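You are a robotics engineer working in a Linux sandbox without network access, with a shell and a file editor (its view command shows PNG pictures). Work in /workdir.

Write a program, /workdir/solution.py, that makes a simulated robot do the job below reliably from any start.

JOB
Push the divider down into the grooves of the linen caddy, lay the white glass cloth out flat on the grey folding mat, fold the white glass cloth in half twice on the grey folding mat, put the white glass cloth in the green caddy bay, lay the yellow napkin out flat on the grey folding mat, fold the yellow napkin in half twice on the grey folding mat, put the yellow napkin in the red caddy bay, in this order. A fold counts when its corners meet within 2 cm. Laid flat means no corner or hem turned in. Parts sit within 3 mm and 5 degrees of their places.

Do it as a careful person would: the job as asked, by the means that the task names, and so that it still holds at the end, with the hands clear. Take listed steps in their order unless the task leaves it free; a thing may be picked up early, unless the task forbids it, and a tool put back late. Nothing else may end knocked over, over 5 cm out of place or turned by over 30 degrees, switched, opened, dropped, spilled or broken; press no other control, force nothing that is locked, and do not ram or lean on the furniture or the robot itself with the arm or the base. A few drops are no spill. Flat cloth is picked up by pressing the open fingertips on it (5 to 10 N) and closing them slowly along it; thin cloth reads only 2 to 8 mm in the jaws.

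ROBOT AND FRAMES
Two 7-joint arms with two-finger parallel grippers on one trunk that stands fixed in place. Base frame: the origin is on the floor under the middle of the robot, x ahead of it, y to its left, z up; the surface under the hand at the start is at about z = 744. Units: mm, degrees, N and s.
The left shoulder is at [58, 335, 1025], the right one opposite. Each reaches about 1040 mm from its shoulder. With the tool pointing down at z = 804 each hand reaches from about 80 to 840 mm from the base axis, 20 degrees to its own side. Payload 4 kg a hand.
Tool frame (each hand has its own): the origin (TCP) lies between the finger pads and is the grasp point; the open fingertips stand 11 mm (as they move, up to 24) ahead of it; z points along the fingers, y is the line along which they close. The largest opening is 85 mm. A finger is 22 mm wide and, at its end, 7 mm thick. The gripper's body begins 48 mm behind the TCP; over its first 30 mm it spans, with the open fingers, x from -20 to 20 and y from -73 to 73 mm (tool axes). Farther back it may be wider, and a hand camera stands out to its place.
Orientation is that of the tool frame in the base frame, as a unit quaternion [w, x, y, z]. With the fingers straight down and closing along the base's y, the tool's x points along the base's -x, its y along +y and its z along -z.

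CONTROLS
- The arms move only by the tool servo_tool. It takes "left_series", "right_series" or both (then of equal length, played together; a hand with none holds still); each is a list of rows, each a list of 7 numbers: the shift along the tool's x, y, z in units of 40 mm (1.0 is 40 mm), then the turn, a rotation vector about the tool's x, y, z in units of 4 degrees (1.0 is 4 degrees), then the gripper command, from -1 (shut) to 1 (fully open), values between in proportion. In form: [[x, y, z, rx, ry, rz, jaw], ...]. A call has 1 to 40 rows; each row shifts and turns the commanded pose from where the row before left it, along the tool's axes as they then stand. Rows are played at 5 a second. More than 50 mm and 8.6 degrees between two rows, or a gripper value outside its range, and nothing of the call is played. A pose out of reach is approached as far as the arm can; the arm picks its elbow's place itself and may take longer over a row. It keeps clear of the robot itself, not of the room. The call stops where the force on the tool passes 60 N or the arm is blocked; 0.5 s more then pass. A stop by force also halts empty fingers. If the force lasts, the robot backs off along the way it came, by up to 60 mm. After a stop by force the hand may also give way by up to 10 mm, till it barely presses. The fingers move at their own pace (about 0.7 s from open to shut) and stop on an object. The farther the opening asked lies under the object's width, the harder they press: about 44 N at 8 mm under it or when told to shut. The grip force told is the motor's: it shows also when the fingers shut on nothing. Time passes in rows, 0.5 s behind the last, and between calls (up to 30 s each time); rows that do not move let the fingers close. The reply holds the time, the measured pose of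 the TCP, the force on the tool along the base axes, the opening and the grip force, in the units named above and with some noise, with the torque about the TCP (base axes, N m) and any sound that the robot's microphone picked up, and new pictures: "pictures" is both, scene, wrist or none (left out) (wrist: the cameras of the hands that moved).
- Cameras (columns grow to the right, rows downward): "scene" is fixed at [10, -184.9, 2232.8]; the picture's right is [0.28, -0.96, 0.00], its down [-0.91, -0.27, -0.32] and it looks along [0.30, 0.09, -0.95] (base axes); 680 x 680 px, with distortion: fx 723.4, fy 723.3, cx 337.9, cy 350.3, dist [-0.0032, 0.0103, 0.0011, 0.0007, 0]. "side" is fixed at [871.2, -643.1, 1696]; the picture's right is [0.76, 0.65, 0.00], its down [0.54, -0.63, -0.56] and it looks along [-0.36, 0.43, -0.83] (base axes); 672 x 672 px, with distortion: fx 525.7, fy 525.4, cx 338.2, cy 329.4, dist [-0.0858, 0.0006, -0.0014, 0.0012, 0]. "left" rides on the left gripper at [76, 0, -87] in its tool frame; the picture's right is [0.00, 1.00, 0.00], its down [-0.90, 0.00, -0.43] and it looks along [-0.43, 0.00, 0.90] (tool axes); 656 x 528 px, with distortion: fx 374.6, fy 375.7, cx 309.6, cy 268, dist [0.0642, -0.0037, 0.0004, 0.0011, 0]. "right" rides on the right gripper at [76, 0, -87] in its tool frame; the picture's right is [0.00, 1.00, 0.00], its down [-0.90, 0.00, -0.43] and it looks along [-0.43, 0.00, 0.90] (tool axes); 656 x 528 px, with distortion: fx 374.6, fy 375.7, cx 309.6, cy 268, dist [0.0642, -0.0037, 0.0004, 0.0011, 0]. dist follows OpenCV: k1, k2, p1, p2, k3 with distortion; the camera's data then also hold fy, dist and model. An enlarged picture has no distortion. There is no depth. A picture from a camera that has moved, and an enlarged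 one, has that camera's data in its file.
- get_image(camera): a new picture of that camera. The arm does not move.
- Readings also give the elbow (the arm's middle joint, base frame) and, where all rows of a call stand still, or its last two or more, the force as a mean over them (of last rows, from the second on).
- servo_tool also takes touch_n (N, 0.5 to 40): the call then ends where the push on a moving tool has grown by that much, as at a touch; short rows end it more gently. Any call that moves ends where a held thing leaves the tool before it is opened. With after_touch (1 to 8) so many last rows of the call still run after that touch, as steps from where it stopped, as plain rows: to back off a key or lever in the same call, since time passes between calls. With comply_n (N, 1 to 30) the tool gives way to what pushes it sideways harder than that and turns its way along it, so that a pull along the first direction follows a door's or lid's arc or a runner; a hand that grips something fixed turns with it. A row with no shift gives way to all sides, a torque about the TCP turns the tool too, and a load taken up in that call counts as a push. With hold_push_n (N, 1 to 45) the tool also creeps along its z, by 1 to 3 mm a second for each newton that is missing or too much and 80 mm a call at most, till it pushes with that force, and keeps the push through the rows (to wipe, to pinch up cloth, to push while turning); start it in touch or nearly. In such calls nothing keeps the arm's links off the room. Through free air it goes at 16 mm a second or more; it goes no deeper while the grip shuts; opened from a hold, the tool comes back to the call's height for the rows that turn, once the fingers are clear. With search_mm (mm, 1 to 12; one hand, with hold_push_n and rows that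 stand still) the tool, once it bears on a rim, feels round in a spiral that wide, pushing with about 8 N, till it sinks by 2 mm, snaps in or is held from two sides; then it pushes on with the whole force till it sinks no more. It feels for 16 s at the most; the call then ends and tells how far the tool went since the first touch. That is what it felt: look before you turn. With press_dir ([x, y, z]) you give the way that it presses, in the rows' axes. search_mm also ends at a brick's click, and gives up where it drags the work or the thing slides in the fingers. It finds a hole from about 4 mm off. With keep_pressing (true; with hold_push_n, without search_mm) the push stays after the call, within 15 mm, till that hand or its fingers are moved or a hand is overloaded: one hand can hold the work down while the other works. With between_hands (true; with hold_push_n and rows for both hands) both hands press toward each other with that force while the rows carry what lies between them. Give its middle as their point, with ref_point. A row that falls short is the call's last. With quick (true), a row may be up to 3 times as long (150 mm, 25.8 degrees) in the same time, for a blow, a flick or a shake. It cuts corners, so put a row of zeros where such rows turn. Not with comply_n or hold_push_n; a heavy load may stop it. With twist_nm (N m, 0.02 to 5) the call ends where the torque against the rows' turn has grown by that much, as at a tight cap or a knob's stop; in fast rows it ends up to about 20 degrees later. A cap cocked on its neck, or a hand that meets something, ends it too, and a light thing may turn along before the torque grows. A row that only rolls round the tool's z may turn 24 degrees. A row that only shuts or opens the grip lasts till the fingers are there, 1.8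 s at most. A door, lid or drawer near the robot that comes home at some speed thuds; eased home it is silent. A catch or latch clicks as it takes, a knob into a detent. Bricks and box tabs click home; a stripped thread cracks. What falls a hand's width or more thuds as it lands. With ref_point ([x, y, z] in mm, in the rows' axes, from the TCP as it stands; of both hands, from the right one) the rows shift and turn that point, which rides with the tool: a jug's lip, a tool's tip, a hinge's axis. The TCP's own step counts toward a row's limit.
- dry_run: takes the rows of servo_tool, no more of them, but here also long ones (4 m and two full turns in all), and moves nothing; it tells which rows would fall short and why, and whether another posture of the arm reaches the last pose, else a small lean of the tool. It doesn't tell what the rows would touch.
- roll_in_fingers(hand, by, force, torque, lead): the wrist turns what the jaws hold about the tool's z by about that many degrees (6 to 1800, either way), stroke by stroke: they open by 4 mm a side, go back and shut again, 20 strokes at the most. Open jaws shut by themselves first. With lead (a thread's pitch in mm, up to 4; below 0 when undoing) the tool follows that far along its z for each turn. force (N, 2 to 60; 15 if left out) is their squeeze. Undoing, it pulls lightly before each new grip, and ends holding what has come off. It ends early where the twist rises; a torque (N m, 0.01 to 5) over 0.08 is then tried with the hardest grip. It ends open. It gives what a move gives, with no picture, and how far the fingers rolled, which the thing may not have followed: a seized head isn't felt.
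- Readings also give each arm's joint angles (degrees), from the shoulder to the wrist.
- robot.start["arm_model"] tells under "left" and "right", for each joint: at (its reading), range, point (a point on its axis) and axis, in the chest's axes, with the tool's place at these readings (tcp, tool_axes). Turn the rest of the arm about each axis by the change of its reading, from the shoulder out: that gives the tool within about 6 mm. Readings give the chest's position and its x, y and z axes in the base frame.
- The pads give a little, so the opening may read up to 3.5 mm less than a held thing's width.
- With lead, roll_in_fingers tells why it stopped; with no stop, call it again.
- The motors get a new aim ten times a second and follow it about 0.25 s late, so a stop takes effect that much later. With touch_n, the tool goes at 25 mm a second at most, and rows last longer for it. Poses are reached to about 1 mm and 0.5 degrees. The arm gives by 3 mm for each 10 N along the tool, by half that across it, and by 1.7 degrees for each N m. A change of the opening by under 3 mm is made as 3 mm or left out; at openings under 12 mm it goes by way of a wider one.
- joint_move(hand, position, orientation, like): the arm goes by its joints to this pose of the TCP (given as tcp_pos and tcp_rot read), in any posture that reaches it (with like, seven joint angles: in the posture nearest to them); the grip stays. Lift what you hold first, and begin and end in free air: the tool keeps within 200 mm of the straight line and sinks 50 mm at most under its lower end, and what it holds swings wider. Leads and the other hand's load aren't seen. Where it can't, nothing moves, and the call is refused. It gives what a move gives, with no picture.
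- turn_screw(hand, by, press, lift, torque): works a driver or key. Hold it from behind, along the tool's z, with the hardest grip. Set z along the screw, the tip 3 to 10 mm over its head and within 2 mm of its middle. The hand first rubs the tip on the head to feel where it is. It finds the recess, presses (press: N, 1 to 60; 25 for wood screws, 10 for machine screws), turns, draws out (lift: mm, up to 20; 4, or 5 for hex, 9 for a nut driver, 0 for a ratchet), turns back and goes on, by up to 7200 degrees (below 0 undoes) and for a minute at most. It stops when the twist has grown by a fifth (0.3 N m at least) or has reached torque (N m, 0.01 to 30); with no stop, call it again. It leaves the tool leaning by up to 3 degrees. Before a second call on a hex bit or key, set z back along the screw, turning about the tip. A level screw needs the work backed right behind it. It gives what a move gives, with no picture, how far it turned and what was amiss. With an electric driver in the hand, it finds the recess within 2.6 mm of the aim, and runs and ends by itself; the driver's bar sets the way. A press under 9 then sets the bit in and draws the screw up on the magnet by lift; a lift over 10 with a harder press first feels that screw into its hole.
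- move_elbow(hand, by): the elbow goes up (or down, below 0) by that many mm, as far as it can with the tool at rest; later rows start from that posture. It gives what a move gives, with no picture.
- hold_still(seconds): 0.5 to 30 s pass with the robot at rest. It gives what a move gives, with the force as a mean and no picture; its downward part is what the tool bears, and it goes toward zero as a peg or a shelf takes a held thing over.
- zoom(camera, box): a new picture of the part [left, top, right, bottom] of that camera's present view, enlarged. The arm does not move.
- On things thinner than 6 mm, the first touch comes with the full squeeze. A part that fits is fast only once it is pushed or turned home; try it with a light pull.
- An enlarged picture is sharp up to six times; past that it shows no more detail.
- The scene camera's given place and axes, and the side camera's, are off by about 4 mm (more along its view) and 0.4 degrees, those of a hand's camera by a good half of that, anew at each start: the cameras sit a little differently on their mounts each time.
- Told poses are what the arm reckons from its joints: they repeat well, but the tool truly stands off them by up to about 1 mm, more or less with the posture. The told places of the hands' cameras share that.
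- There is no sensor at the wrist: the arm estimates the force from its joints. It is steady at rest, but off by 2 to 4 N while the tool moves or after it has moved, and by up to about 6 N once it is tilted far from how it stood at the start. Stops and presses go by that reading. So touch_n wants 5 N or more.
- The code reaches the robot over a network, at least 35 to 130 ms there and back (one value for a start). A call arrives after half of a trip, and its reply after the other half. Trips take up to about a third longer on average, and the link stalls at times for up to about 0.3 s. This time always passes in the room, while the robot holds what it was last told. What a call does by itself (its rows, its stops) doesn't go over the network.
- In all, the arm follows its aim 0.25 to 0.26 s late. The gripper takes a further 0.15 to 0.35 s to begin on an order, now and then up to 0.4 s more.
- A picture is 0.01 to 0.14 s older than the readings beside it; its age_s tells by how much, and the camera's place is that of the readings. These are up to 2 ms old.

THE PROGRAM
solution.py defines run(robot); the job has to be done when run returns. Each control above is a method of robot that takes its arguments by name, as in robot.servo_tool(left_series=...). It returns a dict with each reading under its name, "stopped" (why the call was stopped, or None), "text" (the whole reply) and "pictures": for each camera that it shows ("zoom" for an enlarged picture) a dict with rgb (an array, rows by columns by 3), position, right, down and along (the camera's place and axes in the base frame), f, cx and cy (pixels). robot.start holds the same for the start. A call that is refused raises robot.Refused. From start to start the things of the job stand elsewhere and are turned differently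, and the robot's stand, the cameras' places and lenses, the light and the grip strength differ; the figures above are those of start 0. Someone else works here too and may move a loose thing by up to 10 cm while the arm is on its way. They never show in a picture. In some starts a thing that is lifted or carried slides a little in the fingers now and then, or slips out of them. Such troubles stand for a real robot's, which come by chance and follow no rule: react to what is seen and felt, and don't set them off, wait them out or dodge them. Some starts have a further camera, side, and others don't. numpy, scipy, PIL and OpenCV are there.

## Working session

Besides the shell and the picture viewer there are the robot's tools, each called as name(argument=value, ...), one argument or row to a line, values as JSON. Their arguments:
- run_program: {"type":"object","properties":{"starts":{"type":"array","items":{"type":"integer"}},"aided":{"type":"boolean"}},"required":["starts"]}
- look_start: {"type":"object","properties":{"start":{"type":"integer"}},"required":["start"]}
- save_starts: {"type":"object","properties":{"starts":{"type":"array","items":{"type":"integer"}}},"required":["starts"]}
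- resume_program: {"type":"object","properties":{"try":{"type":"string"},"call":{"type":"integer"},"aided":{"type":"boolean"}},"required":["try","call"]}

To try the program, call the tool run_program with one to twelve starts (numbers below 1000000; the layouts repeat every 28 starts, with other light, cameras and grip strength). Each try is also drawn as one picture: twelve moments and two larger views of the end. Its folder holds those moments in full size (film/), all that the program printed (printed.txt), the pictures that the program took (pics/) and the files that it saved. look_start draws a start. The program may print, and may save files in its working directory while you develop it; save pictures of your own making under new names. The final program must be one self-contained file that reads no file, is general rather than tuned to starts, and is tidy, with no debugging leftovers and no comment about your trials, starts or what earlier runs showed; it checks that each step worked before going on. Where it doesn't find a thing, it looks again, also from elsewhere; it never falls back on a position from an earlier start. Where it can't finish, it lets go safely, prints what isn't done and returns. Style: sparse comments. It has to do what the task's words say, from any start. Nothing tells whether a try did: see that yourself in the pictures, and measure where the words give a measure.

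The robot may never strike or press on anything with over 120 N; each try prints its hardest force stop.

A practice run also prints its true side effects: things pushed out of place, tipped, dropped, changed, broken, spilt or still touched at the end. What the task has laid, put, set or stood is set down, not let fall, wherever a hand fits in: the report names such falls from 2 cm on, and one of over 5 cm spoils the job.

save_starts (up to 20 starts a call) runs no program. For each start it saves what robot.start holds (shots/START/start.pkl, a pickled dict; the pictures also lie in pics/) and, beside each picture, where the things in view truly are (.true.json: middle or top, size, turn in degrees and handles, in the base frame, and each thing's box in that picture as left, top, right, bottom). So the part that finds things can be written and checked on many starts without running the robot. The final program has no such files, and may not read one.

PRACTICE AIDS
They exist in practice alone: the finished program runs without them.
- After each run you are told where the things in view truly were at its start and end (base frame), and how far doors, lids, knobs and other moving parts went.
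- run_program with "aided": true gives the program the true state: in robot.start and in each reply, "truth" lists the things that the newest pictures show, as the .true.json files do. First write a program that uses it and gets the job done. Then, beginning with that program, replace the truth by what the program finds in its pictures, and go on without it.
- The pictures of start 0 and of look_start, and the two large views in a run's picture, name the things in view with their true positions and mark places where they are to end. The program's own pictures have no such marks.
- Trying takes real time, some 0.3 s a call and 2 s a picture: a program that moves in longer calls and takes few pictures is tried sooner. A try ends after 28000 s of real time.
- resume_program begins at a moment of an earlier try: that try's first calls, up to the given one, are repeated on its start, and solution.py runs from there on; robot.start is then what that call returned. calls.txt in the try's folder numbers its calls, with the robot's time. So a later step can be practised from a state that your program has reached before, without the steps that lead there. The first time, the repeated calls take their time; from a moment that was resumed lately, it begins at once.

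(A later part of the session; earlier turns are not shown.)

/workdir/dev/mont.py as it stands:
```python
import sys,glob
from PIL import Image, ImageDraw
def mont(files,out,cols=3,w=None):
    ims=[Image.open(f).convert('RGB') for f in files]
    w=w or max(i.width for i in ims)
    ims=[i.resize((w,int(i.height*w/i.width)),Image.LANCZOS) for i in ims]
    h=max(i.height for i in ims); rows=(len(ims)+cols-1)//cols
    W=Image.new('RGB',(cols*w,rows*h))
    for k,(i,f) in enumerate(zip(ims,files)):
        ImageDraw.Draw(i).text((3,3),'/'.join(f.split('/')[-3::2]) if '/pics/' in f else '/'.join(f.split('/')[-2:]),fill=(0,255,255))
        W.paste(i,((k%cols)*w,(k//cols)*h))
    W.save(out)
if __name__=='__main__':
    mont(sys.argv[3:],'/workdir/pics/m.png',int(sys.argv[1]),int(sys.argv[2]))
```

```bash
cd /workdir; ls; ls dev; cat dev/motion.py dev/view.py dev/dbg.py
```

```text
__pycache__
dev
pics
runs
shots
solution.py
start0
b17.py
b21.py
base0.py
dbg.py
e1.py
e10.py
e11.py
e12.py
e13.py
e14.py
e15.py
e16.py
e17.py
e18.py
e19.py
e2.py
e20.py
e21.py
e22.py
e23.py
e24.py
e25.py
e3.py
e4.py
e5.py
e6.py
e7.py
e8.py
e9.py
k1.py
mont.py
motion.py
pics.py
pm.py
queue.txt
reach.py
truth.py
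view.py
import math

import cv2
import numpy as np
from scipy import ndimage, optimize
from scipy.spatial.transform import Rotation

HANDS = ("left", "right")
SIDE = {"left": 1.0, "right": -1.0}
UP = np.array([0.0, 0.0, 1.0])
TIP = 24.0
SHUT = 0.0


class Trouble(Exception):
    pass


def norm(v):
    return float(np.linalg.norm(v))


def unit(v):
    return np.asarray(v, float) / max(norm(v), 1e-9)


def at(p, z):
    return np.array([p[0], p[1], z], float)


def flat(v):
    return at(v, 0.0)


def heading(v):
    return math.degrees(math.atan2(v[1], v[0]))


def toward(degrees):
    return np.array([math.cos(math.radians(degrees)), math.sin(math.radians(degrees)), 0.0])


def turned(axis, degrees):
    return Rotation.from_rotvec(unit(axis) * math.radians(degrees)).as_matrix()


def upright(yaw):
    """Fingers down; at yaw 180 they close along y with the camera on the far side."""
    return turned(UP, yaw) @ np.diag([-1.0, 1.0, -1.0])


def leaned(frame, way, degrees):
    """The frame with its wrist tipped toward a level direction."""
    return turned(np.cross(UP, way), degrees) @ frame


def split(frame, h):
    """Lean (a rotation vector) and yaw, in the span that this arm's last joint covers."""
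    back = -frame[:, 2]
    lean = unit(np.cross(UP, back)) * math.acos(np.clip(back[2], -1, 1))
    level = Rotation.from_rotvec(-lean).as_matrix() @ frame
    seam = SIDE[h] * 40
    return lean, (heading(-level[:, 0]) - seam) % 360 + seam


def blend(a, b, t, h):
    (lean_a, yaw_a), (lean_b, yaw_b) = split(a, h), split(b, h)
    lean = Rotation.from_rotvec(lean_a + (lean_b - lean_a) * t).as_matrix()
    return lean @ upright(yaw_a + (yaw_b - yaw_a) * t)


def angle_between(a, b):
    return math.degrees(Rotation.from_matrix(a.T @ b).magnitude())


def closing_along(way, near_yaw=180.0):
    return upright((heading(way) - 90 - near_yaw + 90) % 180 - 90 + near_yaw)


class Arms:
    def __init__(self, robot):
        self.robot = robot
        self.now = dict(robot.start)
        self.opening = {h: 85.0 for h in HANDS}
        chest = np.array(robot.start["chest position"], float)
        self.shoulder, self.span, self.hand_length = {}, {}, {}
        for h in HANDS:
            model = robot.start["arm_model"][h]
            points = np.array(model["point"], float)
            self.shoulder[h] = chest + points[1]
            self.span[h] = norm(points[3] - points[1]) + norm(points[5] - points[3])
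            self.hand_length[h] = norm(model["tcp"] - points[5])

    def call(self, control, **arguments):
        reply = getattr(self.robot, control)(**arguments)
        self.now.update(reply)
        return reply

    def place(self, h):
        return np.array(self.now[h + "_tcp_pos"], float)

    def frame(self, h):
        w, x, y, z = self.now[h + "_tcp_rot"]
        return Rotation.from_quat([x, y, z, w]).as_matrix()

    def tip(self, h):
        return self.place(h) + TIP * self.frame(h)[:, 2]

    def width(self, h):
        return self.now[h + "_width"]

    def force(self, h):
        return np.array(self.now[h + "_ft_force"], float)

    def spare_reach(self, h, place, frame):
        wrist = place - self.hand_length[h] * frame[:, 2]
        return self.span[h] - 12 - norm(wrist - self.shoulder[h])

    def rows(self, h, poses):
        p, f = self.place(h), self.frame(h)
        rows = []
        for q, g, opening in poses:
            turn = Rotation.from_matrix(f.T @ g).as_rotvec(degrees=True)
            rows.append([*map(float, f.T @ (q - p) / 40), *map(float, turn / 4), opening / 42.5 - 1])
            p, f = q, g
        return rows

    def follow(self, paths, step=40.0, turn=7.0, **options):
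        """Plays lists of (place, frame, opening), equally long for both hands, cut into rows."""
        last = {h: (self.place(h), self.frame(h)) for h in paths}
        poses = {h: [] for h in paths}
        for i in range(len(next(iter(paths.values())))):
            count = 1
            for h, path in paths.items():
                (p, f), (q, g, _) = last[h], path[i]
                swing = sum(angle_between(blend(f, g, t, h), blend(f, g, t + 0.5, h)) for t in (0, 0.5))
                count = max(count, math.ceil(norm(q - p) / step), math.ceil(swing / turn))
            for h, path in paths.items():
                (p, f), (q, g, opening) = last[h], path[i]
                poses[h] += [(p + (q - p) * k / count, blend(f, g, k / count, h), opening)
                             for k in range(1, count + 1)]
                last[h] = q, g
        total = len(next(iter(poses.values())))
        for i in range(0, total, 40):
            series = {h + "_series": self.rows(h, poses[h][i:i + 40]) for h in poses}
            reply = self.call("servo_tool", **series, **options)
            for h in poses:
                self.opening[h] = poses[h][i:i + 40][-1][2]
            if reply["stopped"]:
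                break
        return reply

    def pose(self, h, place=None, frame=None, opening=None):
        return (self.place(h) if place is None else np.asarray(place, float),
                self.frame(h) if frame is None else frame,
                self.opening[h] if opening is None else float(opening))

    def move(self, goals, **options):
        return self.follow({h: [self.pose(h, *goal)] for h, goal in goals.items()}, **options)

    def shift(self, hands, by, **options):
        return self.move({h: (self.place(h) + by,) for h in hands}, **options)

    def grip(self, hands, opening):
        return self.move({h: (None, None, opening) for h in hands})

    def travel(self, goals, height=870.0):
        """Up, across and down, to (place, frame, opening) of each hand."""
        paths = {}
        for h, goal in goals.items():
            q, g, opening = self.pose(h, *goal)
            p = self.place(h)
            paths[h] = [self.pose(h, at(p, max(p[2], height))),
                        (at(q, max(q[2], height)), g, opening), (q, g, opening)]
        return self.follow(paths)

    def unwind(self):
        for h in HANDS:
            x, y, z, w = Rotation.from_matrix(upright(180)).as_quat()
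            self.call("joint_move", hand=h, position=[430.0, SIDE[h] * 330, 1020.0],
                      orientation=[float(v) for v in (w, x, y, z)], like=[-25, 15, -30, 95, 8, 72, -10])


class View:
    """One picture with its camera model."""

    def __init__(self, picture):
        self.rgb = np.asarray(picture["rgb"])
        self.eye = np.array(picture["position"], float)
        self.axes = np.array([picture["right"], picture["down"], picture["along"]], float)
        self.f = np.array([picture["f"], picture.get("fy", picture["f"])], float)
        self.centre = np.array([picture["cx"], picture["cy"]], float)
        self.dist = np.array(picture.get("dist", [0] * 5), float)

    def pixels(self, points):
        q = (np.asarray(points, float) - self.eye) @ self.axes.T
        depth = np.maximum(q[..., 2], 1e-3)
        x, y = np.clip(q[..., 0] / depth, -1.5, 1.5), np.clip(q[..., 1] / depth, -1.5, 1.5)
        k1, k2, p1, p2, k3 = self.dist
        r = x * x + y * y
        gain = 1 + r * (k1 + r * (k2 + r * k3))
        u = x * gain + 2 * p1 * x * y + p2 * (r + 2 * x * x)
        v = y * gain + 2 * p2 * x * y + p1 * (r + 2 * y * y)
        return np.stack([u, v], -1) * self.f + self.centre

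    def rays(self, pixels):
        matrix = np.array([[self.f[0], 0, self.centre[0]], [0, self.f[1], self.centre[1]], [0, 0, 1]])
        q = cv2.undistortPoints(np.asarray(pixels, float).reshape(-1, 1, 2), matrix, self.dist)[:, 0]
        return np.c_[q, np.ones(len(q))] @ self.axes

    def on_level(self, pixels, z):
        rays = self.rays(pixels)
        return self.eye + rays * ((z - self.eye[2]) / rays[:, 2:])

    def sample(self, image, points, outside=0):
        p = self.pixels(points).astype(np.float32)
        return cv2.remap(image, p[..., 0], p[..., 1], cv2.INTER_LINEAR, borderValue=outside)


def grid(middle, half, z, step=1.0):
    """Points on a level; rows run along x, columns along y."""
    x, y = (middle[i] + np.arange(-half[i], half[i] + step / 2, step) for i in (0, 1))
    return np.stack(np.broadcast_arrays(x[:, None], y[None, :], float(z)), -1)

import os, re, time
T0 = time.time()
def log(*a):
    with open('log.txt', 'a') as f: print('[%d]' % (time.time() - T0), *a, file=f)
def I(v): return np.round(np.array(v, float)).astype(int).tolist()
def startno():
    return int(re.search(r'start(\d+)', os.getcwd()).group(1))
SEEN = {}
def thing(b, name):
    for t in b.now.get('truth', []): SEEN[t['name']] = t
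    for n, t in SEEN.items():
        if name in n: return t
def corners(b, name): return np.array(thing(b, name)['own_corners'])
def state(b, name, tag=''):
    t = thing(b, name); log(tag, I(t['own_corners']), t['top_z'], t['lies_open'], 't', b.now['clock'])
def grips(b): return [(b.width(h), b.now[h + '_finger_force']) for h in HANDS]
def variant():
    import fcntl, json
    with open('/workdir/dev/queue.txt', 'r+') as f:
        fcntl.flock(f, fcntl.LOCK_EX); L = f.read().splitlines(); f.seek(0); f.truncate(); f.write('\n'.join(L[1:]))
    log('VARIANT', L[0]); return eval('dict(' + L[0] + ')')
def resumed(robot):
    if 'arm_model' not in robot.start:
        import pickle; s = pickle.load(open('/workdir/shots/0/start.pkl', 'rb'))
        for k in ('arm_model', 'chest position'): robot.start.setdefault(k, s[k])
    return Arms(robot)
def peek(b, p, half=170, cam='side'):
    import json
    if cam not in b.robot.start['pictures']: cam = 'scene'
    v = View(b.robot.start['pictures'][cam])
    c = v.pixels(np.array(p, float)); r = half * v.f[0] / norm(p - v.eye)
    b.call('zoom', camera=cam, box=[int(max(0, c[0] - r)), int(max(0, c[1] - r)), int(min(670, c[0] + r)), int(min(670, c[1] + r))])
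def aim(b, h, target, way, dist=260, down=40):
    # point the wrist camera at target from direction `way` (level, from target to camera)
    d = -(unit(way) * math.cos(math.radians(down)) + UP * math.sin(math.radians(down)))
    right = unit(np.cross(d, UP)); dn = np.cross(d, right)
    cam = np.array([[0, 1, 0], [-.9, 0, -.43], [-.43, 0, .9]]); cam /= np.linalg.norm(cam, axis=1)[:, None]
    F = np.array([right, dn, d]).T @ cam
    u, _, vt = np.linalg.svd(F); F = u @ vt
    return (np.array(target) - d * dist - F @ np.array([76, 0, -87.]), F, 85)
```

```bash
cd /workdir; cat dev/b17.py dev/b21.py; echo ------; cat dev/e23.py; echo -----; cat dev/e25.py
```

```text
X = np.array([1., 0, 0]); Y = np.array([0, 1., 0])
def pinch(b, spec, z, w=44, F=8, k=0.0, yaws=None):
    # spec: hand -> (centre, dir); k=.5 keeps the finger on the +dir side in place
    goals = {}
    for h, (p, d) in spec.items():
        f = closing_along(d, (yaws or {}).get(h, 180))
        goals[h] = (at(p, z + TIP - (w / 85) ** 2.5 * 13), f, w)
    b.travel({h: (g[0] + UP * 25, g[1], w) for h, g in goals.items()}, 830)
    b.move({h: (g[0] + UP * 2, g[1]) for h, g in goals.items()})
    err = [I(b.place(h) - goals[h][0]) for h in spec]
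    b.follow({h: [b.pose(h)] * 4 for h in spec}, hold_push_n=F)
    ws = np.linspace(w, 13, max(2, round((w - 13) / 7.5)) + 1)[1:]
    rise = lambda x: UP * 13 * ((w / 85) ** 2.5 - (x / 85) ** 2.5)
    b.follow({h: [(b.place(h) + spec[h][1] * k * (w - x) + rise(x), b.frame(h), x) for x in ws] for h in spec}, hold_push_n=F)
    b.grip(spec, SHUT)
    log('  pinch', err if np.abs(err).max() > 4 else '', [(b.width(h), b.now[h + '_finger_force'], round(b.tip(h)[2])) for h in spec], thing(b, 'white')['top_z'])

def both(m, u, sep, lean, opening=SHUT):
    f = leaned(closing_along(u), -np.cross(u, UP), lean)
    return {h: (m + SIDE[h] * u * sep / 2 - TIP * f[:, 2], f, opening) for h in HANDS}
def play(b, seq, **kw): return b.follow({h: [s[h] for s in seq] for h in seq[0]}, **kw)
def sides(C): return [round(norm(C[i] - C[(i + 1) % 4])) for i in range(4)]

def lay(b, name, mat, L, W, how):
    for attempt in range(3):
        C = corners(b, name)
        spec = {}
        for h, c, o, f in (('left', C[0], C[1], C[3]), ('right', C[1], C[0], C[2])):
            u, v = unit(flat(o - c)), unit(flat(f - c))
            spec[h] = (c + v * 14 + u * 27, u)
        pinch(b, spec, 743, k=.5)
        r = b.shift(HANDS, np.array([8, 0, 40.]), step=15)
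        if min(b.width(h) for h in HANDS) > 1 and not r['stopped']: break
        b.shift(HANDS, np.array([-8, 0, -33.])); b.grip(HANDS, 40); b.shift(HANDS, UP * 40)
    else:
        return False
    sep = W - 2 * 49 + 14
    m0 = (b.tip('left') + b.tip('right')) / 2; u0 = unit(flat(b.tip('left') - b.tip('right'))); v0 = np.cross(u0, UP)
    top = 745 + L + 5
    xn = mat[0] - L / 2 + 10; xf = mat[0] + 160
    r = play(b, [both(at(m0 + v0 * 100, 745 + 190), u0, sep, 10), both(at(m0 + v0 * 150, top), u0, sep, 20), both(np.array([xf, mat[1], top]), Y, sep, 20)], step=30)
    r = play(b, [both(np.array([xf, mat[1], 745 + L - 35]), Y, sep, 20), both(np.array([xf - 70, mat[1], 745 + L - 75]), Y, sep, 15), both(np.array([xn + 30, mat[1], 745 + 25]), Y, sep, 5), both(np.array([xn, mat[1], 745 + 6]), Y, sep, 0)], step=20)
    if how == 0:
        b.move({h: (b.place(h) + SIDE[h] * Y * 25 + UP * 2, None, 50) for h in HANDS}, step=8)
        b.move({h: (b.place(h) + SIDE[h] * Y * 25 + UP * 25,) for h in HANDS})
    else:
        b.shift(HANDS, -UP * 3)
        b.follow({h: [b.pose(h)] * 4 for h in HANDS}, hold_push_n=8)
        b.follow({h: [(b.place(h) + SIDE[h] * Y * x / 2, b.frame(h), x) for x in (14, 22, 30, 38, 46, 52, 52)] for h in HANDS}, hold_push_n=8)
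        if how == 2: b.move({h: (b.place(h) + SIDE[h] * Y * 15,) for h in HANDS}, step=5, hold_push_n=8)
        b.shift(HANDS, UP * 35)
    C = corners(b, name)
    log('LAY', how, 'sides', sides(C), I(C[0] - mat), I(C[1] - mat), thing(b, name)['top_z'])
    return True

def look(b, mat):
    b.travel({'left': (np.array([mat[0] - 50, mat[1] + 330, 950]), upright(180)), 'right': (np.array([mat[0] - 30, mat[1], 1040]), leaned(upright(180), toward(180), 8), 85)})
    b.call('get_image', camera='right')


def pair(m, u, sep, splay=0, way=None, lean=0, opening=SHUT, twist=0):
    out = {}
    for h in HANDS:
        o = SIDE[h] * u
        f = leaned(upright(heading(o) + 180 + twist), o, splay)
        if lean: f = leaned(f, way, lean)
        out[h] = (m + o * sep / 2 - TIP * f[:, 2], f, opening)
    return out

def pinch2(b, m, u, sep, splay, w, F, twist=0):
    drop = lambda x: 13 * (x / 85) ** 2.5
    b.travel(pair(m + UP * 25, u, sep + 30, splay, opening=w, twist=twist), 830)
    play(b, [pair(m + UP * 20, u, sep, splay, opening=w, twist=twist), pair(m + UP * (2 - drop(w)), u, sep, splay, opening=w, twist=twist)])
    b.follow({h: [b.pose(h)] * 4 for h in HANDS}, hold_push_n=F)
    ws = np.linspace(w, 13, max(2, round((w - 13) / 7.5)) + 1)[1:]
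    b.follow({h: [(b.place(h) + UP * (drop(w) - drop(x)), b.frame(h), x) for x in ws] for h in HANDS}, hold_push_n=F)
    b.grip(HANDS, SHUT)
    log('  pinch', [(b.width(h), b.now[h + '_finger_force'], round(b.tip(h)[2])) for h in HANDS], thing(b, 'white')['top_z'])

def drape(b, m0, u0, sep, splay, hang, land, u, v, length, floor=745):
    r = play(b, [pair(at(m0, floor + hang + 25), u0, sep, splay)], step=20)
    r = play(b, [pair(at(land - v * 35, floor + hang + 30), u, sep, splay)], step=20, turn=4)
    state(b, 'white', ' hang'); log('   ', grips(b), r['stopped'])
    r = play(b, [pair(at(land + v * 25, floor + hang - 20), u, sep, splay), pair(at(land + v * (length - 45), floor + 28), u, sep, splay), pair(at(land + v * (length - 15), floor + 10), u, sep, splay)], step=15)
    state(b, 'white', ' down'); log('   ', grips(b), r['stopped'], [I(b.tip(h)) for h in HANDS])
    b.move({h: (b.place(h) + v * 15, None, 32) for h in HANDS}, step=5)
    b.shift(HANDS, v * 30, step=10)
    b.shift(HANDS, UP * 50)

def outline(b, mat, z):
    view = View(b.now['pictures']['right']); G = grid(mat, (170, 210), z)
    im = view.sample(view.rgb, G).astype(np.float32)
    seen = ndimage.binary_erosion(im.sum(-1) > 0, iterations=4)
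    L = np.log(cv2.GaussianBlur(im, (0, 0), 1.5) + 4); s = L[..., 0] - L[..., 2] + 0.12 * L[..., 1]
    lo, hi = np.percentile(s[seen], [12, 93])
    lab, n = ndimage.label(ndimage.binary_opening(seen & (s > (lo + hi) / 2), iterations=2))
    m = ndimage.binary_fill_holes(lab == 1 + np.argmax(np.bincount(lab.ravel())[1:]))
    return G[m]

def fold1(b, name, mat, L, W, w, phi, z=746):
    C = corners(b, name); u = unit(flat(C[3] - C[2]))
    P = dict(left=C[3] + unit(flat(C[0] - C[3])) * (L / 2 - 3) - u * 19, right=C[2] + unit(flat(C[1] - C[2])) * L / 2 + u * 19)
    m = at((P['left'] + P['right']) / 2, z); u = unit(flat(P['left'] - P['right'])); sep = norm(flat(P['left'] - P['right']))
    pinch2(b, m, u, sep, 0, w, 8)
    u1 = toward(90 + phi); v = np.cross(u1, UP)
    drape(b, m, u, sep, 0, L / 2 - w / 2, mat - X * 15 - v * 88, u1, v, L / 2 + 10)
    C = corners(b, name)
    log('FOLD1', w, 'gaps', I(C[3] - C[0]), I(C[2] - C[1]), 'sides', sides(C), thing(b, name)['top_z'], thing(b, name)['lies_open'])

def spread(b, name, tag):
    C = corners(b, name); t = thing(b, name)
    log(tag, 'spread', round(max(norm(p - q) for p in C for q in C)), I(C - C.mean(0)), 'at', I(C.mean(0)), t['top_z'], t['lies_open'])

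def edge_grip(b, h, edge, out, inside=30, outside=8, roll=0, F=8, z=745, keep=1.0):
    # rear finger presses `inside` mm in, front finger slides on the mat
    w = inside + outside
    f = leaned(closing_along(out), out, roll); y = f[:, 1] * np.sign(f[:, 1] @ out)
    drop = lambda x: TIP - 13 * (x / 85) ** 2.5
    mid = at(edge + out * (outside - inside) / 2, z + 3 + w / 2 * abs(math.sin(math.radians(roll))))
    p = mid - drop(w) * f[:, 2]
    b.travel({h: (p + UP * 30, f, w)}, 830); b.move({h: (p + UP * 2,)})
    b.follow({h: [b.pose(h)] * 4}, hold_push_n=F)
    ws = np.linspace(w, 13, max(2, round((w - 13) / 6)) + 1)[1:]
    p = b.place(h); s = math.sin(math.radians(roll))
    b.follow({h: [(p - flat(y) * (w - x) * (keep - .5) - UP * (w - x) / 2 * s - (drop(x) - drop(w)) * f[:, 2], f, x) for x in ws]}, hold_push_n=F)
    b.grip([h], SHUT)
    log('  grip', grips(b)[1], I(b.tip(h)), I(b.force(h)))


def ahead(x): return TIP - 13 * (x / 85) ** 2.5
def pinch_any(b, spec, F, pics=None):
    # spec: hand -> (start centre of tips, end centre, frame, opening)
    def pose(h, t, up=0, base=None):
        p, q, f, w = spec[h]; x = w + (13 - w) * t
        return (p + (q - p) * (w - x) / w - ahead(x) * f[:, 2] + UP * up + (0 if base is None else base[h]), f, x)
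    mid = sum(s[0] for s in spec.values()) / len(spec)
    b.travel({h: (pose(h, 0, 28)[0] + unit(flat(spec[h][0] - mid)) * 15,) + pose(h, 0)[1:] for h in spec}, 830)
    b.follow({h: [pose(h, 0, 22), pose(h, 0, 3)] for h in spec}, **({'pictures': 'wrist'} if pics else {}))
    log('  err', [I(b.place(h) - pose(h, 0, 3)[0]) for h in spec])
    b.follow({h: [b.pose(h)] * 4 for h in spec}, hold_push_n=F)
    base = {h: b.place(h) - pose(h, 0)[0] for h in spec}
    b.follow({h: [pose(h, t, 0, base) for t in np.linspace(0, 1, 6)[1:]] for h in spec}, hold_push_n=F)
    b.grip(spec, SHUT)
    log('  pinch', [(b.width(h), b.now[h + '_finger_force'], round(b.tip(h)[2])) for h in spec], thing(b, 'white')['top_z'])

def mask_points(view, G):
    im = view.sample(view.rgb, G).astype(np.float32)
    L = np.log(cv2.GaussianBlur(im, (0, 0), 1.0) + 4); return L[..., 0] - L[..., 2] + 0.12 * L[..., 1], L[..., 1]

def report(b, name, tag, v):
    C = corners(b, name); u = np.cross(UP, v); G = (C - C.mean(0)) @ np.array([-v, -u]).T
    log(tag, 'a', I(G[:, 0]), 'b', I(G[:, 1]), 'spread', round(max(norm(p - q) for p in C for q in C)), thing(b, name)['top_z'], thing(b, name)['lies_open'])



def edge_seen(b, E, u, v):
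    ts = np.arange(-14, 26, .5); G = E + u * ts[:, None, None] + v * np.arange(-12, 12, .5)[None, :, None]
    g = mask_points(View(b.now['pictures']['right']), G)[1].mean(1); e = ts[np.argmax(np.diff(g))]
    return e

def report2(b, name, tag, out, u):
    C = corners(b, name); G = (C - C.mean(0)) @ np.array([-out, -u]).T
    log(tag, 'a', I(G[:, 0]), 'b', I(G[:, 1]), 'spread', round(max(norm(p - q) for p in C for q in C)), I(C[:, 2]), thing(b, name)['top_z'], thing(b, name)['lies_open'])

def carry(b, name, mat, out, u, inside, roll, bay, lean, H=62):
    B = np.array(thing(b, bay)['top']); d = toward(thing(b, 'linen')['yaw']); d = d * np.sign(d @ out)
    Q = outline(b, mat, 755); c = Q.mean(0)
    front = Q[(Q - c) @ out > 45]; t = (front - c) @ u
    mid = c + u * (t.min() + t.max()) / 2
    edge = mid + out * ((Q[abs((Q - mid) @ u) < 11] - mid) @ out).max()
    f0 = closing_along(out)
    b.move({'right': (at(edge, 900), f0), 'left': aim(b, 'left', at(edge, 780) + out * 100, toward(100), 400, 45)})
    w = inside + 8; f = leaned(f0, out, roll)
    pinch_any(b, {'right': (at(edge, 747) - out * (inside - w / 2) + UP * w / 2 * math.sin(math.radians(roll)), at(edge, 747) - out * inside, f, w)}, 8)
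    report2(b, name, '  gripped', out, u)
    t0 = flat(b.tip('right')); t1 = flat(B) - d * 150; L = norm(t1 - t0)
    def over(p, way, z, a): g = leaned(closing_along(way), way, a); return {'right': (at(p, z) - TIP * g[:, 2], g, SHUT)}
    seq = []
    for s in np.linspace(0, 1, 11)[1:]:
        p = (2*s**3-3*s*s+1) * t0 + (s**3-2*s*s+s) * L * out + (3*s*s-2*s**3) * t1 + (s**3-s*s) * L * d
        dp = (6*s*s-6*s) * t0 + (3*s*s-4*s+1) * L * out + (6*s-6*s*s) * t1 + (3*s*s-2*s) * L * d
        way = unit(unit(dp) + out * (1 - s) + d * s)
        seq.append(over(p, way, 755 + (H - 10) * s, lean * min(1, 3 * s)))
    play(b, seq, step=15); u1 = np.cross(UP, d); report2(b, name, '  drag', d, u1); b.call('get_image', camera='left')
    r = play(b, [over(B - d * 30, d, 745 + H, lean), over(B + d * 55, d, 790, 0), over(B + d * 70, d, 762, 0)], step=15)
    report2(b, name, '  in', d, u1); log('   ', grips(b)[1], r['stopped'])
    b.move({'right': (b.place('right') + d * 4 + UP * 2, None, 26)}, step=3)
    b.shift(['right'], UP * 60)
    report2(b, name, 'END %s %d %d lean %d' % (bay, inside, roll, lean), d, u1)
    b.move({'right': (at(B - X * 60, 960), upright(180), 85)}, pictures='wrist')


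def gaps(b, name, tag):
    C = corners(b, name); v = unit(flat(C[1] + C[2] - C[0] - C[3])); u = np.cross(UP, v); M = np.array([u, v]).T
    log(tag, 'L', I((C[3] - C[0]) @ M), 'R', I((C[2] - C[1]) @ M), I(C[2]), I(C[3]), thing(b, name)['top_z'])

def slide(b, moves, F=8):
    b.travel({h: (at(p, 775 + TIP), closing_along(d), SHUT) for h, (p, d) in moves.items()}, 810)
    b.move({h: (at(p, 750 + TIP),) for h, (p, d) in moves.items()})
    b.follow({h: [b.pose(h)] * 4 for h in moves}, hold_push_n=F)
    b.move({h: (b.place(h) + d,) for h, (p, d) in moves.items()}, step=4, hold_push_n=F); b.shift(moves, UP * 30)


def grab2(b, name, mat, over, soff, sinset, w=46, F=8):
    C = corners(b, name); v = unit(flat(C[1] + C[2] - C[0] - C[3])); u = np.cross(UP, v)
    Q = outline(b, mat, 746); c = at(C.mean(0), 746)
    t = (Q[abs((Q - c) @ v) < 25] - c) @ u; lo, hi = np.percentile(t, 0.3), t.max()
    E = c + u * lo
    fr = upright(heading(-u) + 180); fl = leaned(upright(heading(u) + 180), u, 4 if sinset < 30 else 8)
    b.travel({'right': (E + UP * 18 - ahead(w) * fr[:, 2], fr, w)}, 830); b.call('get_image', camera='right')
    e = edge_seen(b, E, u, v); log('  edge corr', e, 'width', round(hi - lo)); E = E + u * e
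    S = c + u * (hi + e - sinset) + v * soff
    p = E + u * (over - 11)
    pinch_any(b, {'left': (S + UP * 2, S + UP * 2, fl, w), 'right': (p, p, fr, w)}, F)
    return v, u
------

def grab3(b, name, mat, over, sinset, soff, w=46, F=8):
    C = corners(b, name); v = unit(flat(C[1] + C[2] - C[0] - C[3])); u = np.cross(UP, v)
    Q = outline(b, mat, 746); c = at(C.mean(0), 746)
    t = (Q[abs((Q - c) @ v) < 25] - c) @ u; lo, hi = np.percentile(t, 0.3), t.max()
    E = c + u * lo
    f0 = upright(heading(-u) + 180); fl = leaned(upright(heading(u) + 180), u, 4)
    b.travel({'right': (E + UP * 18 - ahead(w) * f0[:, 2], f0, w)}, 830); b.call('get_image', camera='right')
    e = edge_seen(b, E, u, v); log('  edge corr', e, 'width', round(hi - lo)); E = E + u * e
    S = c + u * (hi + e - sinset) + v * soff
    p = E + u * (over - 11)
    pinch_any(b, {'left': (S + UP * 2, S + UP * 2, fl, w), 'right': (p, p, f0, w)}, F)
    return v, u

def run(robot):
    b = Arms(robot); k = startno() // 28 % 6; name = 'white'
    mat = np.array(thing(b, 'mat')['top'])
    b.unwind()
    fold1(b, name, mat, 280, 360, 46, 14, 742)
    gaps(b, name, 'gaps')
    C = corners(b, name); v = unit(flat(C[1] + C[2] - C[0] - C[3])); u = np.cross(UP, v)
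    slide(b, {'right': (C.mean(0) + u * 85, u * 9)})
    gaps(b, name, 'slid')
    look(b, mat)
    sinset = [16, 23][k % 2]; log('sinset', sinset)
    v, u = grab3(b, name, mat, 11, sinset, -2)
    P = {h: at(b.tip(h), 745) for h in HANDS}; R = {h: b.frame(h) for h in HANDS}; c = (P['left'] + P['right']) / 2
    def go(d, points, tag=None, **kw):
        o = 200
        r = b.follow({h: [(P[h] + d * (s - o) + UP * z - TIP * R[h][:, 2], R[h], SHUT) for s, z in points] for h in HANDS}, **kw)
        if r['stopped']: log('STOP', r['stopped'])
        if tag:
            C = corners(b, name); log(tag, points[-1], 's', I((C - c) @ d + o), 'b', I((C - c) @ -u), 'z', I(C[:, 2] - 745), 'spread', round(max(norm(p - q) for p in C for q in C)), grips(b) if 'hang' in tag else '')
    go(v, [(200, 197), (-25, 197)], 'hang', step=18)
    go(v, [(0, 165), (45, 158), (225, 28), (250, 10)], 'down', step=14)
    b.grip(HANDS, 26); b.move({h: (b.place(h) + u * SIDE[h] * 28 + UP * 10,) for h in HANDS}, step=10); b.shift(HANDS, UP * 50)
    report2(b, name, 'FOLD2', v, u)
    look(b, mat)
    carry(b, name, mat, v, u, 20, 5, 'green', 0)
-----

def grab3(b, name, mat, over, sinset, w=46, F=8):
    C = corners(b, name); v = unit(flat(C[2] - C[3])); u = np.cross(UP, v)
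    Q = outline(b, mat, 746); c = at((C[2] + C[3]) / 2, 746); l = (C[2] + C[3] - C[0] - C[1]) @ v / 2
    t = (Q[abs((Q - c) @ v) < 25] - c) @ u; lo, hi = np.percentile(t, 0.3), t.max()
    E = c + u * lo - v * l / 2
    f0 = upright(heading(-u) + 180); fl = leaned(upright(heading(u) + 180), u, 4)
    b.travel({'right': (E + UP * 18 - ahead(w) * f0[:, 2], f0, w)}, 830); b.call('get_image', camera='right')
    e = edge_seen(b, E, u, v) / 2; log('  edge corr', e, 'width', round(hi - lo), 'l', round(l)); E = E + u * e
    S = c + u * (hi + e - sinset) - v * 5
    p = E + u * (over - 11)
    pinch_any(b, {'left': (S + UP * 2, S + UP * 2, fl, w), 'right': (p, p, f0, w)}, F)
    return v, u

def carry(b, name, mat, out, u, bay, mode, H=62):
    B = np.array(thing(b, bay)['top']); d = toward(thing(b, 'linen')['yaw']); d = d * np.sign(d @ out)
    Q = outline(b, mat, 755); c = Q.mean(0)
    front = Q[(Q - c) @ out > 45]; t = (front - c) @ u
    mid = c + u * (t.min() + t.max()) / 2
    edge = mid + out * ((Q[abs((Q - mid) @ u) < 11] - mid) @ out).max()
    f0 = closing_along(out)
    b.move({'right': (at(edge, 900) + out * 150, f0), 'left': aim(b, 'left', at(edge, 760), toward(25), 230, 40)}); b.call('get_image', camera='left')
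    b.move({'left': aim(b, 'left', at(edge, 760), toward(50), 330, 35)})
    if mode == 'pin':
        inside, roll = 20, 5; w = inside + 8; f = leaned(f0, out, roll)
        pinch_any(b, {'right': (at(edge, 747) - out * (inside - w / 2) + UP * w / 2 * math.sin(math.radians(roll)), at(edge, 747) - out * inside, f, w)}, 8)
    else:
        inside, roll = 27, 12; w = inside + 7; f = leaned(f0, out, roll)
        pinch_any(b, {'right': (at(edge, 746) - out * (inside - w / 2) + UP * w / 2 * math.sin(math.radians(roll)), at(edge, 746) - out * 10, f, w)}, 6)
    report2(b, name, '  gripped', out, u); b.call('get_image', camera='left')
    t0 = flat(b.tip('right')); t1 = flat(B) - d * 150; L = norm(t1 - t0)
    def over(p, way, z, a): g = leaned(closing_along(way), way, a); return {'right': (at(p, z) - TIP * g[:, 2], g, SHUT)}
    seq = []
    for s in np.linspace(0, 1, 11)[1:]:
        p = (2*s**3-3*s*s+1) * t0 + (s**3-2*s*s+s) * L * out + (3*s*s-2*s**3) * t1 + (s**3-s*s) * L * d
        dp = (6*s*s-6*s) * t0 + (3*s*s-4*s+1) * L * out + (6*s-6*s*s) * t1 + (3*s*s-2*s) * L * d
        way = unit(unit(dp) + out * (1 - s) + d * s)
        seq.append(over(p, way, 755 + (H - 10) * s, 0))
    play(b, seq, step=15); u1 = np.cross(UP, d); report2(b, name, '  drag', d, u1)
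    r = play(b, [over(B - d * 30, d, 745 + H, 0), over(B + d * 55, d, 790, 0), over(B + d * 70, d, 762, 0)], step=15)
    log('   ', grips(b)[1], r['stopped'])
    b.move({'right': (b.place('right') + d * 4 + UP * 2, None, 26)}, step=3)
    b.shift(['right'], UP * 60)
    report2(b, name, 'END %s %s' % (bay, mode), d, u1)
    C = corners(b, name)
    slide(b, {'right': (C[0] + d * 45 + u1 * 35, u1 * 10 + d * 2)}, z=754)
    report2(b, name, 'nudged', d, u1)

def slide(b, moves, F=8, z=750):
    b.travel({h: (at(p, z + 25 + TIP), closing_along(d), SHUT) for h, (p, d) in moves.items()}, 830)
    b.move({h: (at(p, z + TIP),) for h, (p, d) in moves.items()})
    b.follow({h: [b.pose(h)] * 4 for h in moves}, hold_push_n=F)
    b.move({h: (b.place(h) + d,) for h, (p, d) in moves.items()}, step=4, hold_push_n=F); b.shift(moves, UP * 30)

def run(robot):
    b = Arms(robot); k = startno() // 28 % 6; name = 'white'
    mat = np.array(thing(b, 'mat')['top'])
    b.unwind()
    fold1(b, name, mat, 280, 360, 46, 14, 742)
    gaps(b, name, 'gaps')
    C = corners(b, name); v = unit(flat(C[1] + C[2] - C[0] - C[3])); u = np.cross(UP, v); l = (C[2] + C[3] - C[0] - C[1]) @ v / 2
    slide(b, {'right': (C[1] + u * 95 - v * 25, u * np.clip((l - 4) * 2.5, 10, 20))})
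    gaps(b, name, 'slid')
    look(b, mat)
    v, u = grab3(b, name, mat, 9, 23)
    P = {h: at(b.tip(h), 745) for h in HANDS}; R = {h: b.frame(h) for h in HANDS}; c = (P['left'] + P['right']) / 2
    def go(d, points, tag=None, **kw):
        o = 200
        r = b.follow({h: [(P[h] + d * (s - o) + UP * z - TIP * R[h][:, 2], R[h], SHUT) for s, z in points] for h in HANDS}, **kw)
        if r['stopped']: log('STOP', r['stopped'])
        if tag:
            C = corners(b, name); log(tag, points[-1], 's', I((C - c) @ d + o), 'b', I((C - c) @ -u), 'z', I(C[:, 2] - 745), 'spread', round(max(norm(p - q) for p in C for q in C)), grips(b) if 'hang' in tag else '')
    go(v, [(200, 197), (-25, 197)], 'hang', step=18)
    go(v, [(0, 165), (45, 158), (225, 28), (250, 10)], 'down', step=14)
    b.grip(HANDS, 26); b.move({h: (b.place(h) + u * SIDE[h] * 28 + UP * 10,) for h in HANDS}, step=10); b.shift(HANDS, UP * 50)
    report2(b, name, 'FOLD2', v, u)
    look(b, mat)
    carry(b, name, mat, v, u, 'green', ['pin', 'scoop'][k % 2])
```

```bash
cd /workdir; cat dev/truth.py; cat dev/pm.py; nproc; free -g
```

```text
import json,glob,pickle
def truth(s):
    T={}
    for f in glob.glob(f'/workdir/shots/{s}/pics/*.true.json'):
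        for t in json.load(open(f))['things']: T[t['name']]=t
    return T
def start(s): return pickle.load(open(f'/workdir/shots/{s}/start.pkl','rb'))
# pm.py RUN COLS WIDTH start:idx,idx ... (idx into the sorted list of non-initial pictures)
import sys,glob
sys.path.insert(0,'/workdir/dev')
from mont import mont
run,cols,w=sys.argv[1],int(sys.argv[2]),int(sys.argv[3]); files=[]
for a in sys.argv[4:]:
    s,ix=a.split(':')
    fs=[f for f in sorted(glob.glob(f'/workdir/runs/{run}_start{s}/pics/*.png')) if '/000_' not in f]
    files+=[fs[int(i)] for i in ix.split(',') if -len(fs)<=int(i)<len(fs)] if ix else fs
mont(files,'/workdir/pics/m.png',cols,w)
2
               total        used        free      shared  buff/cache   available
Mem:               3           0           3           0           0           3
Swap:              0           0           0
```

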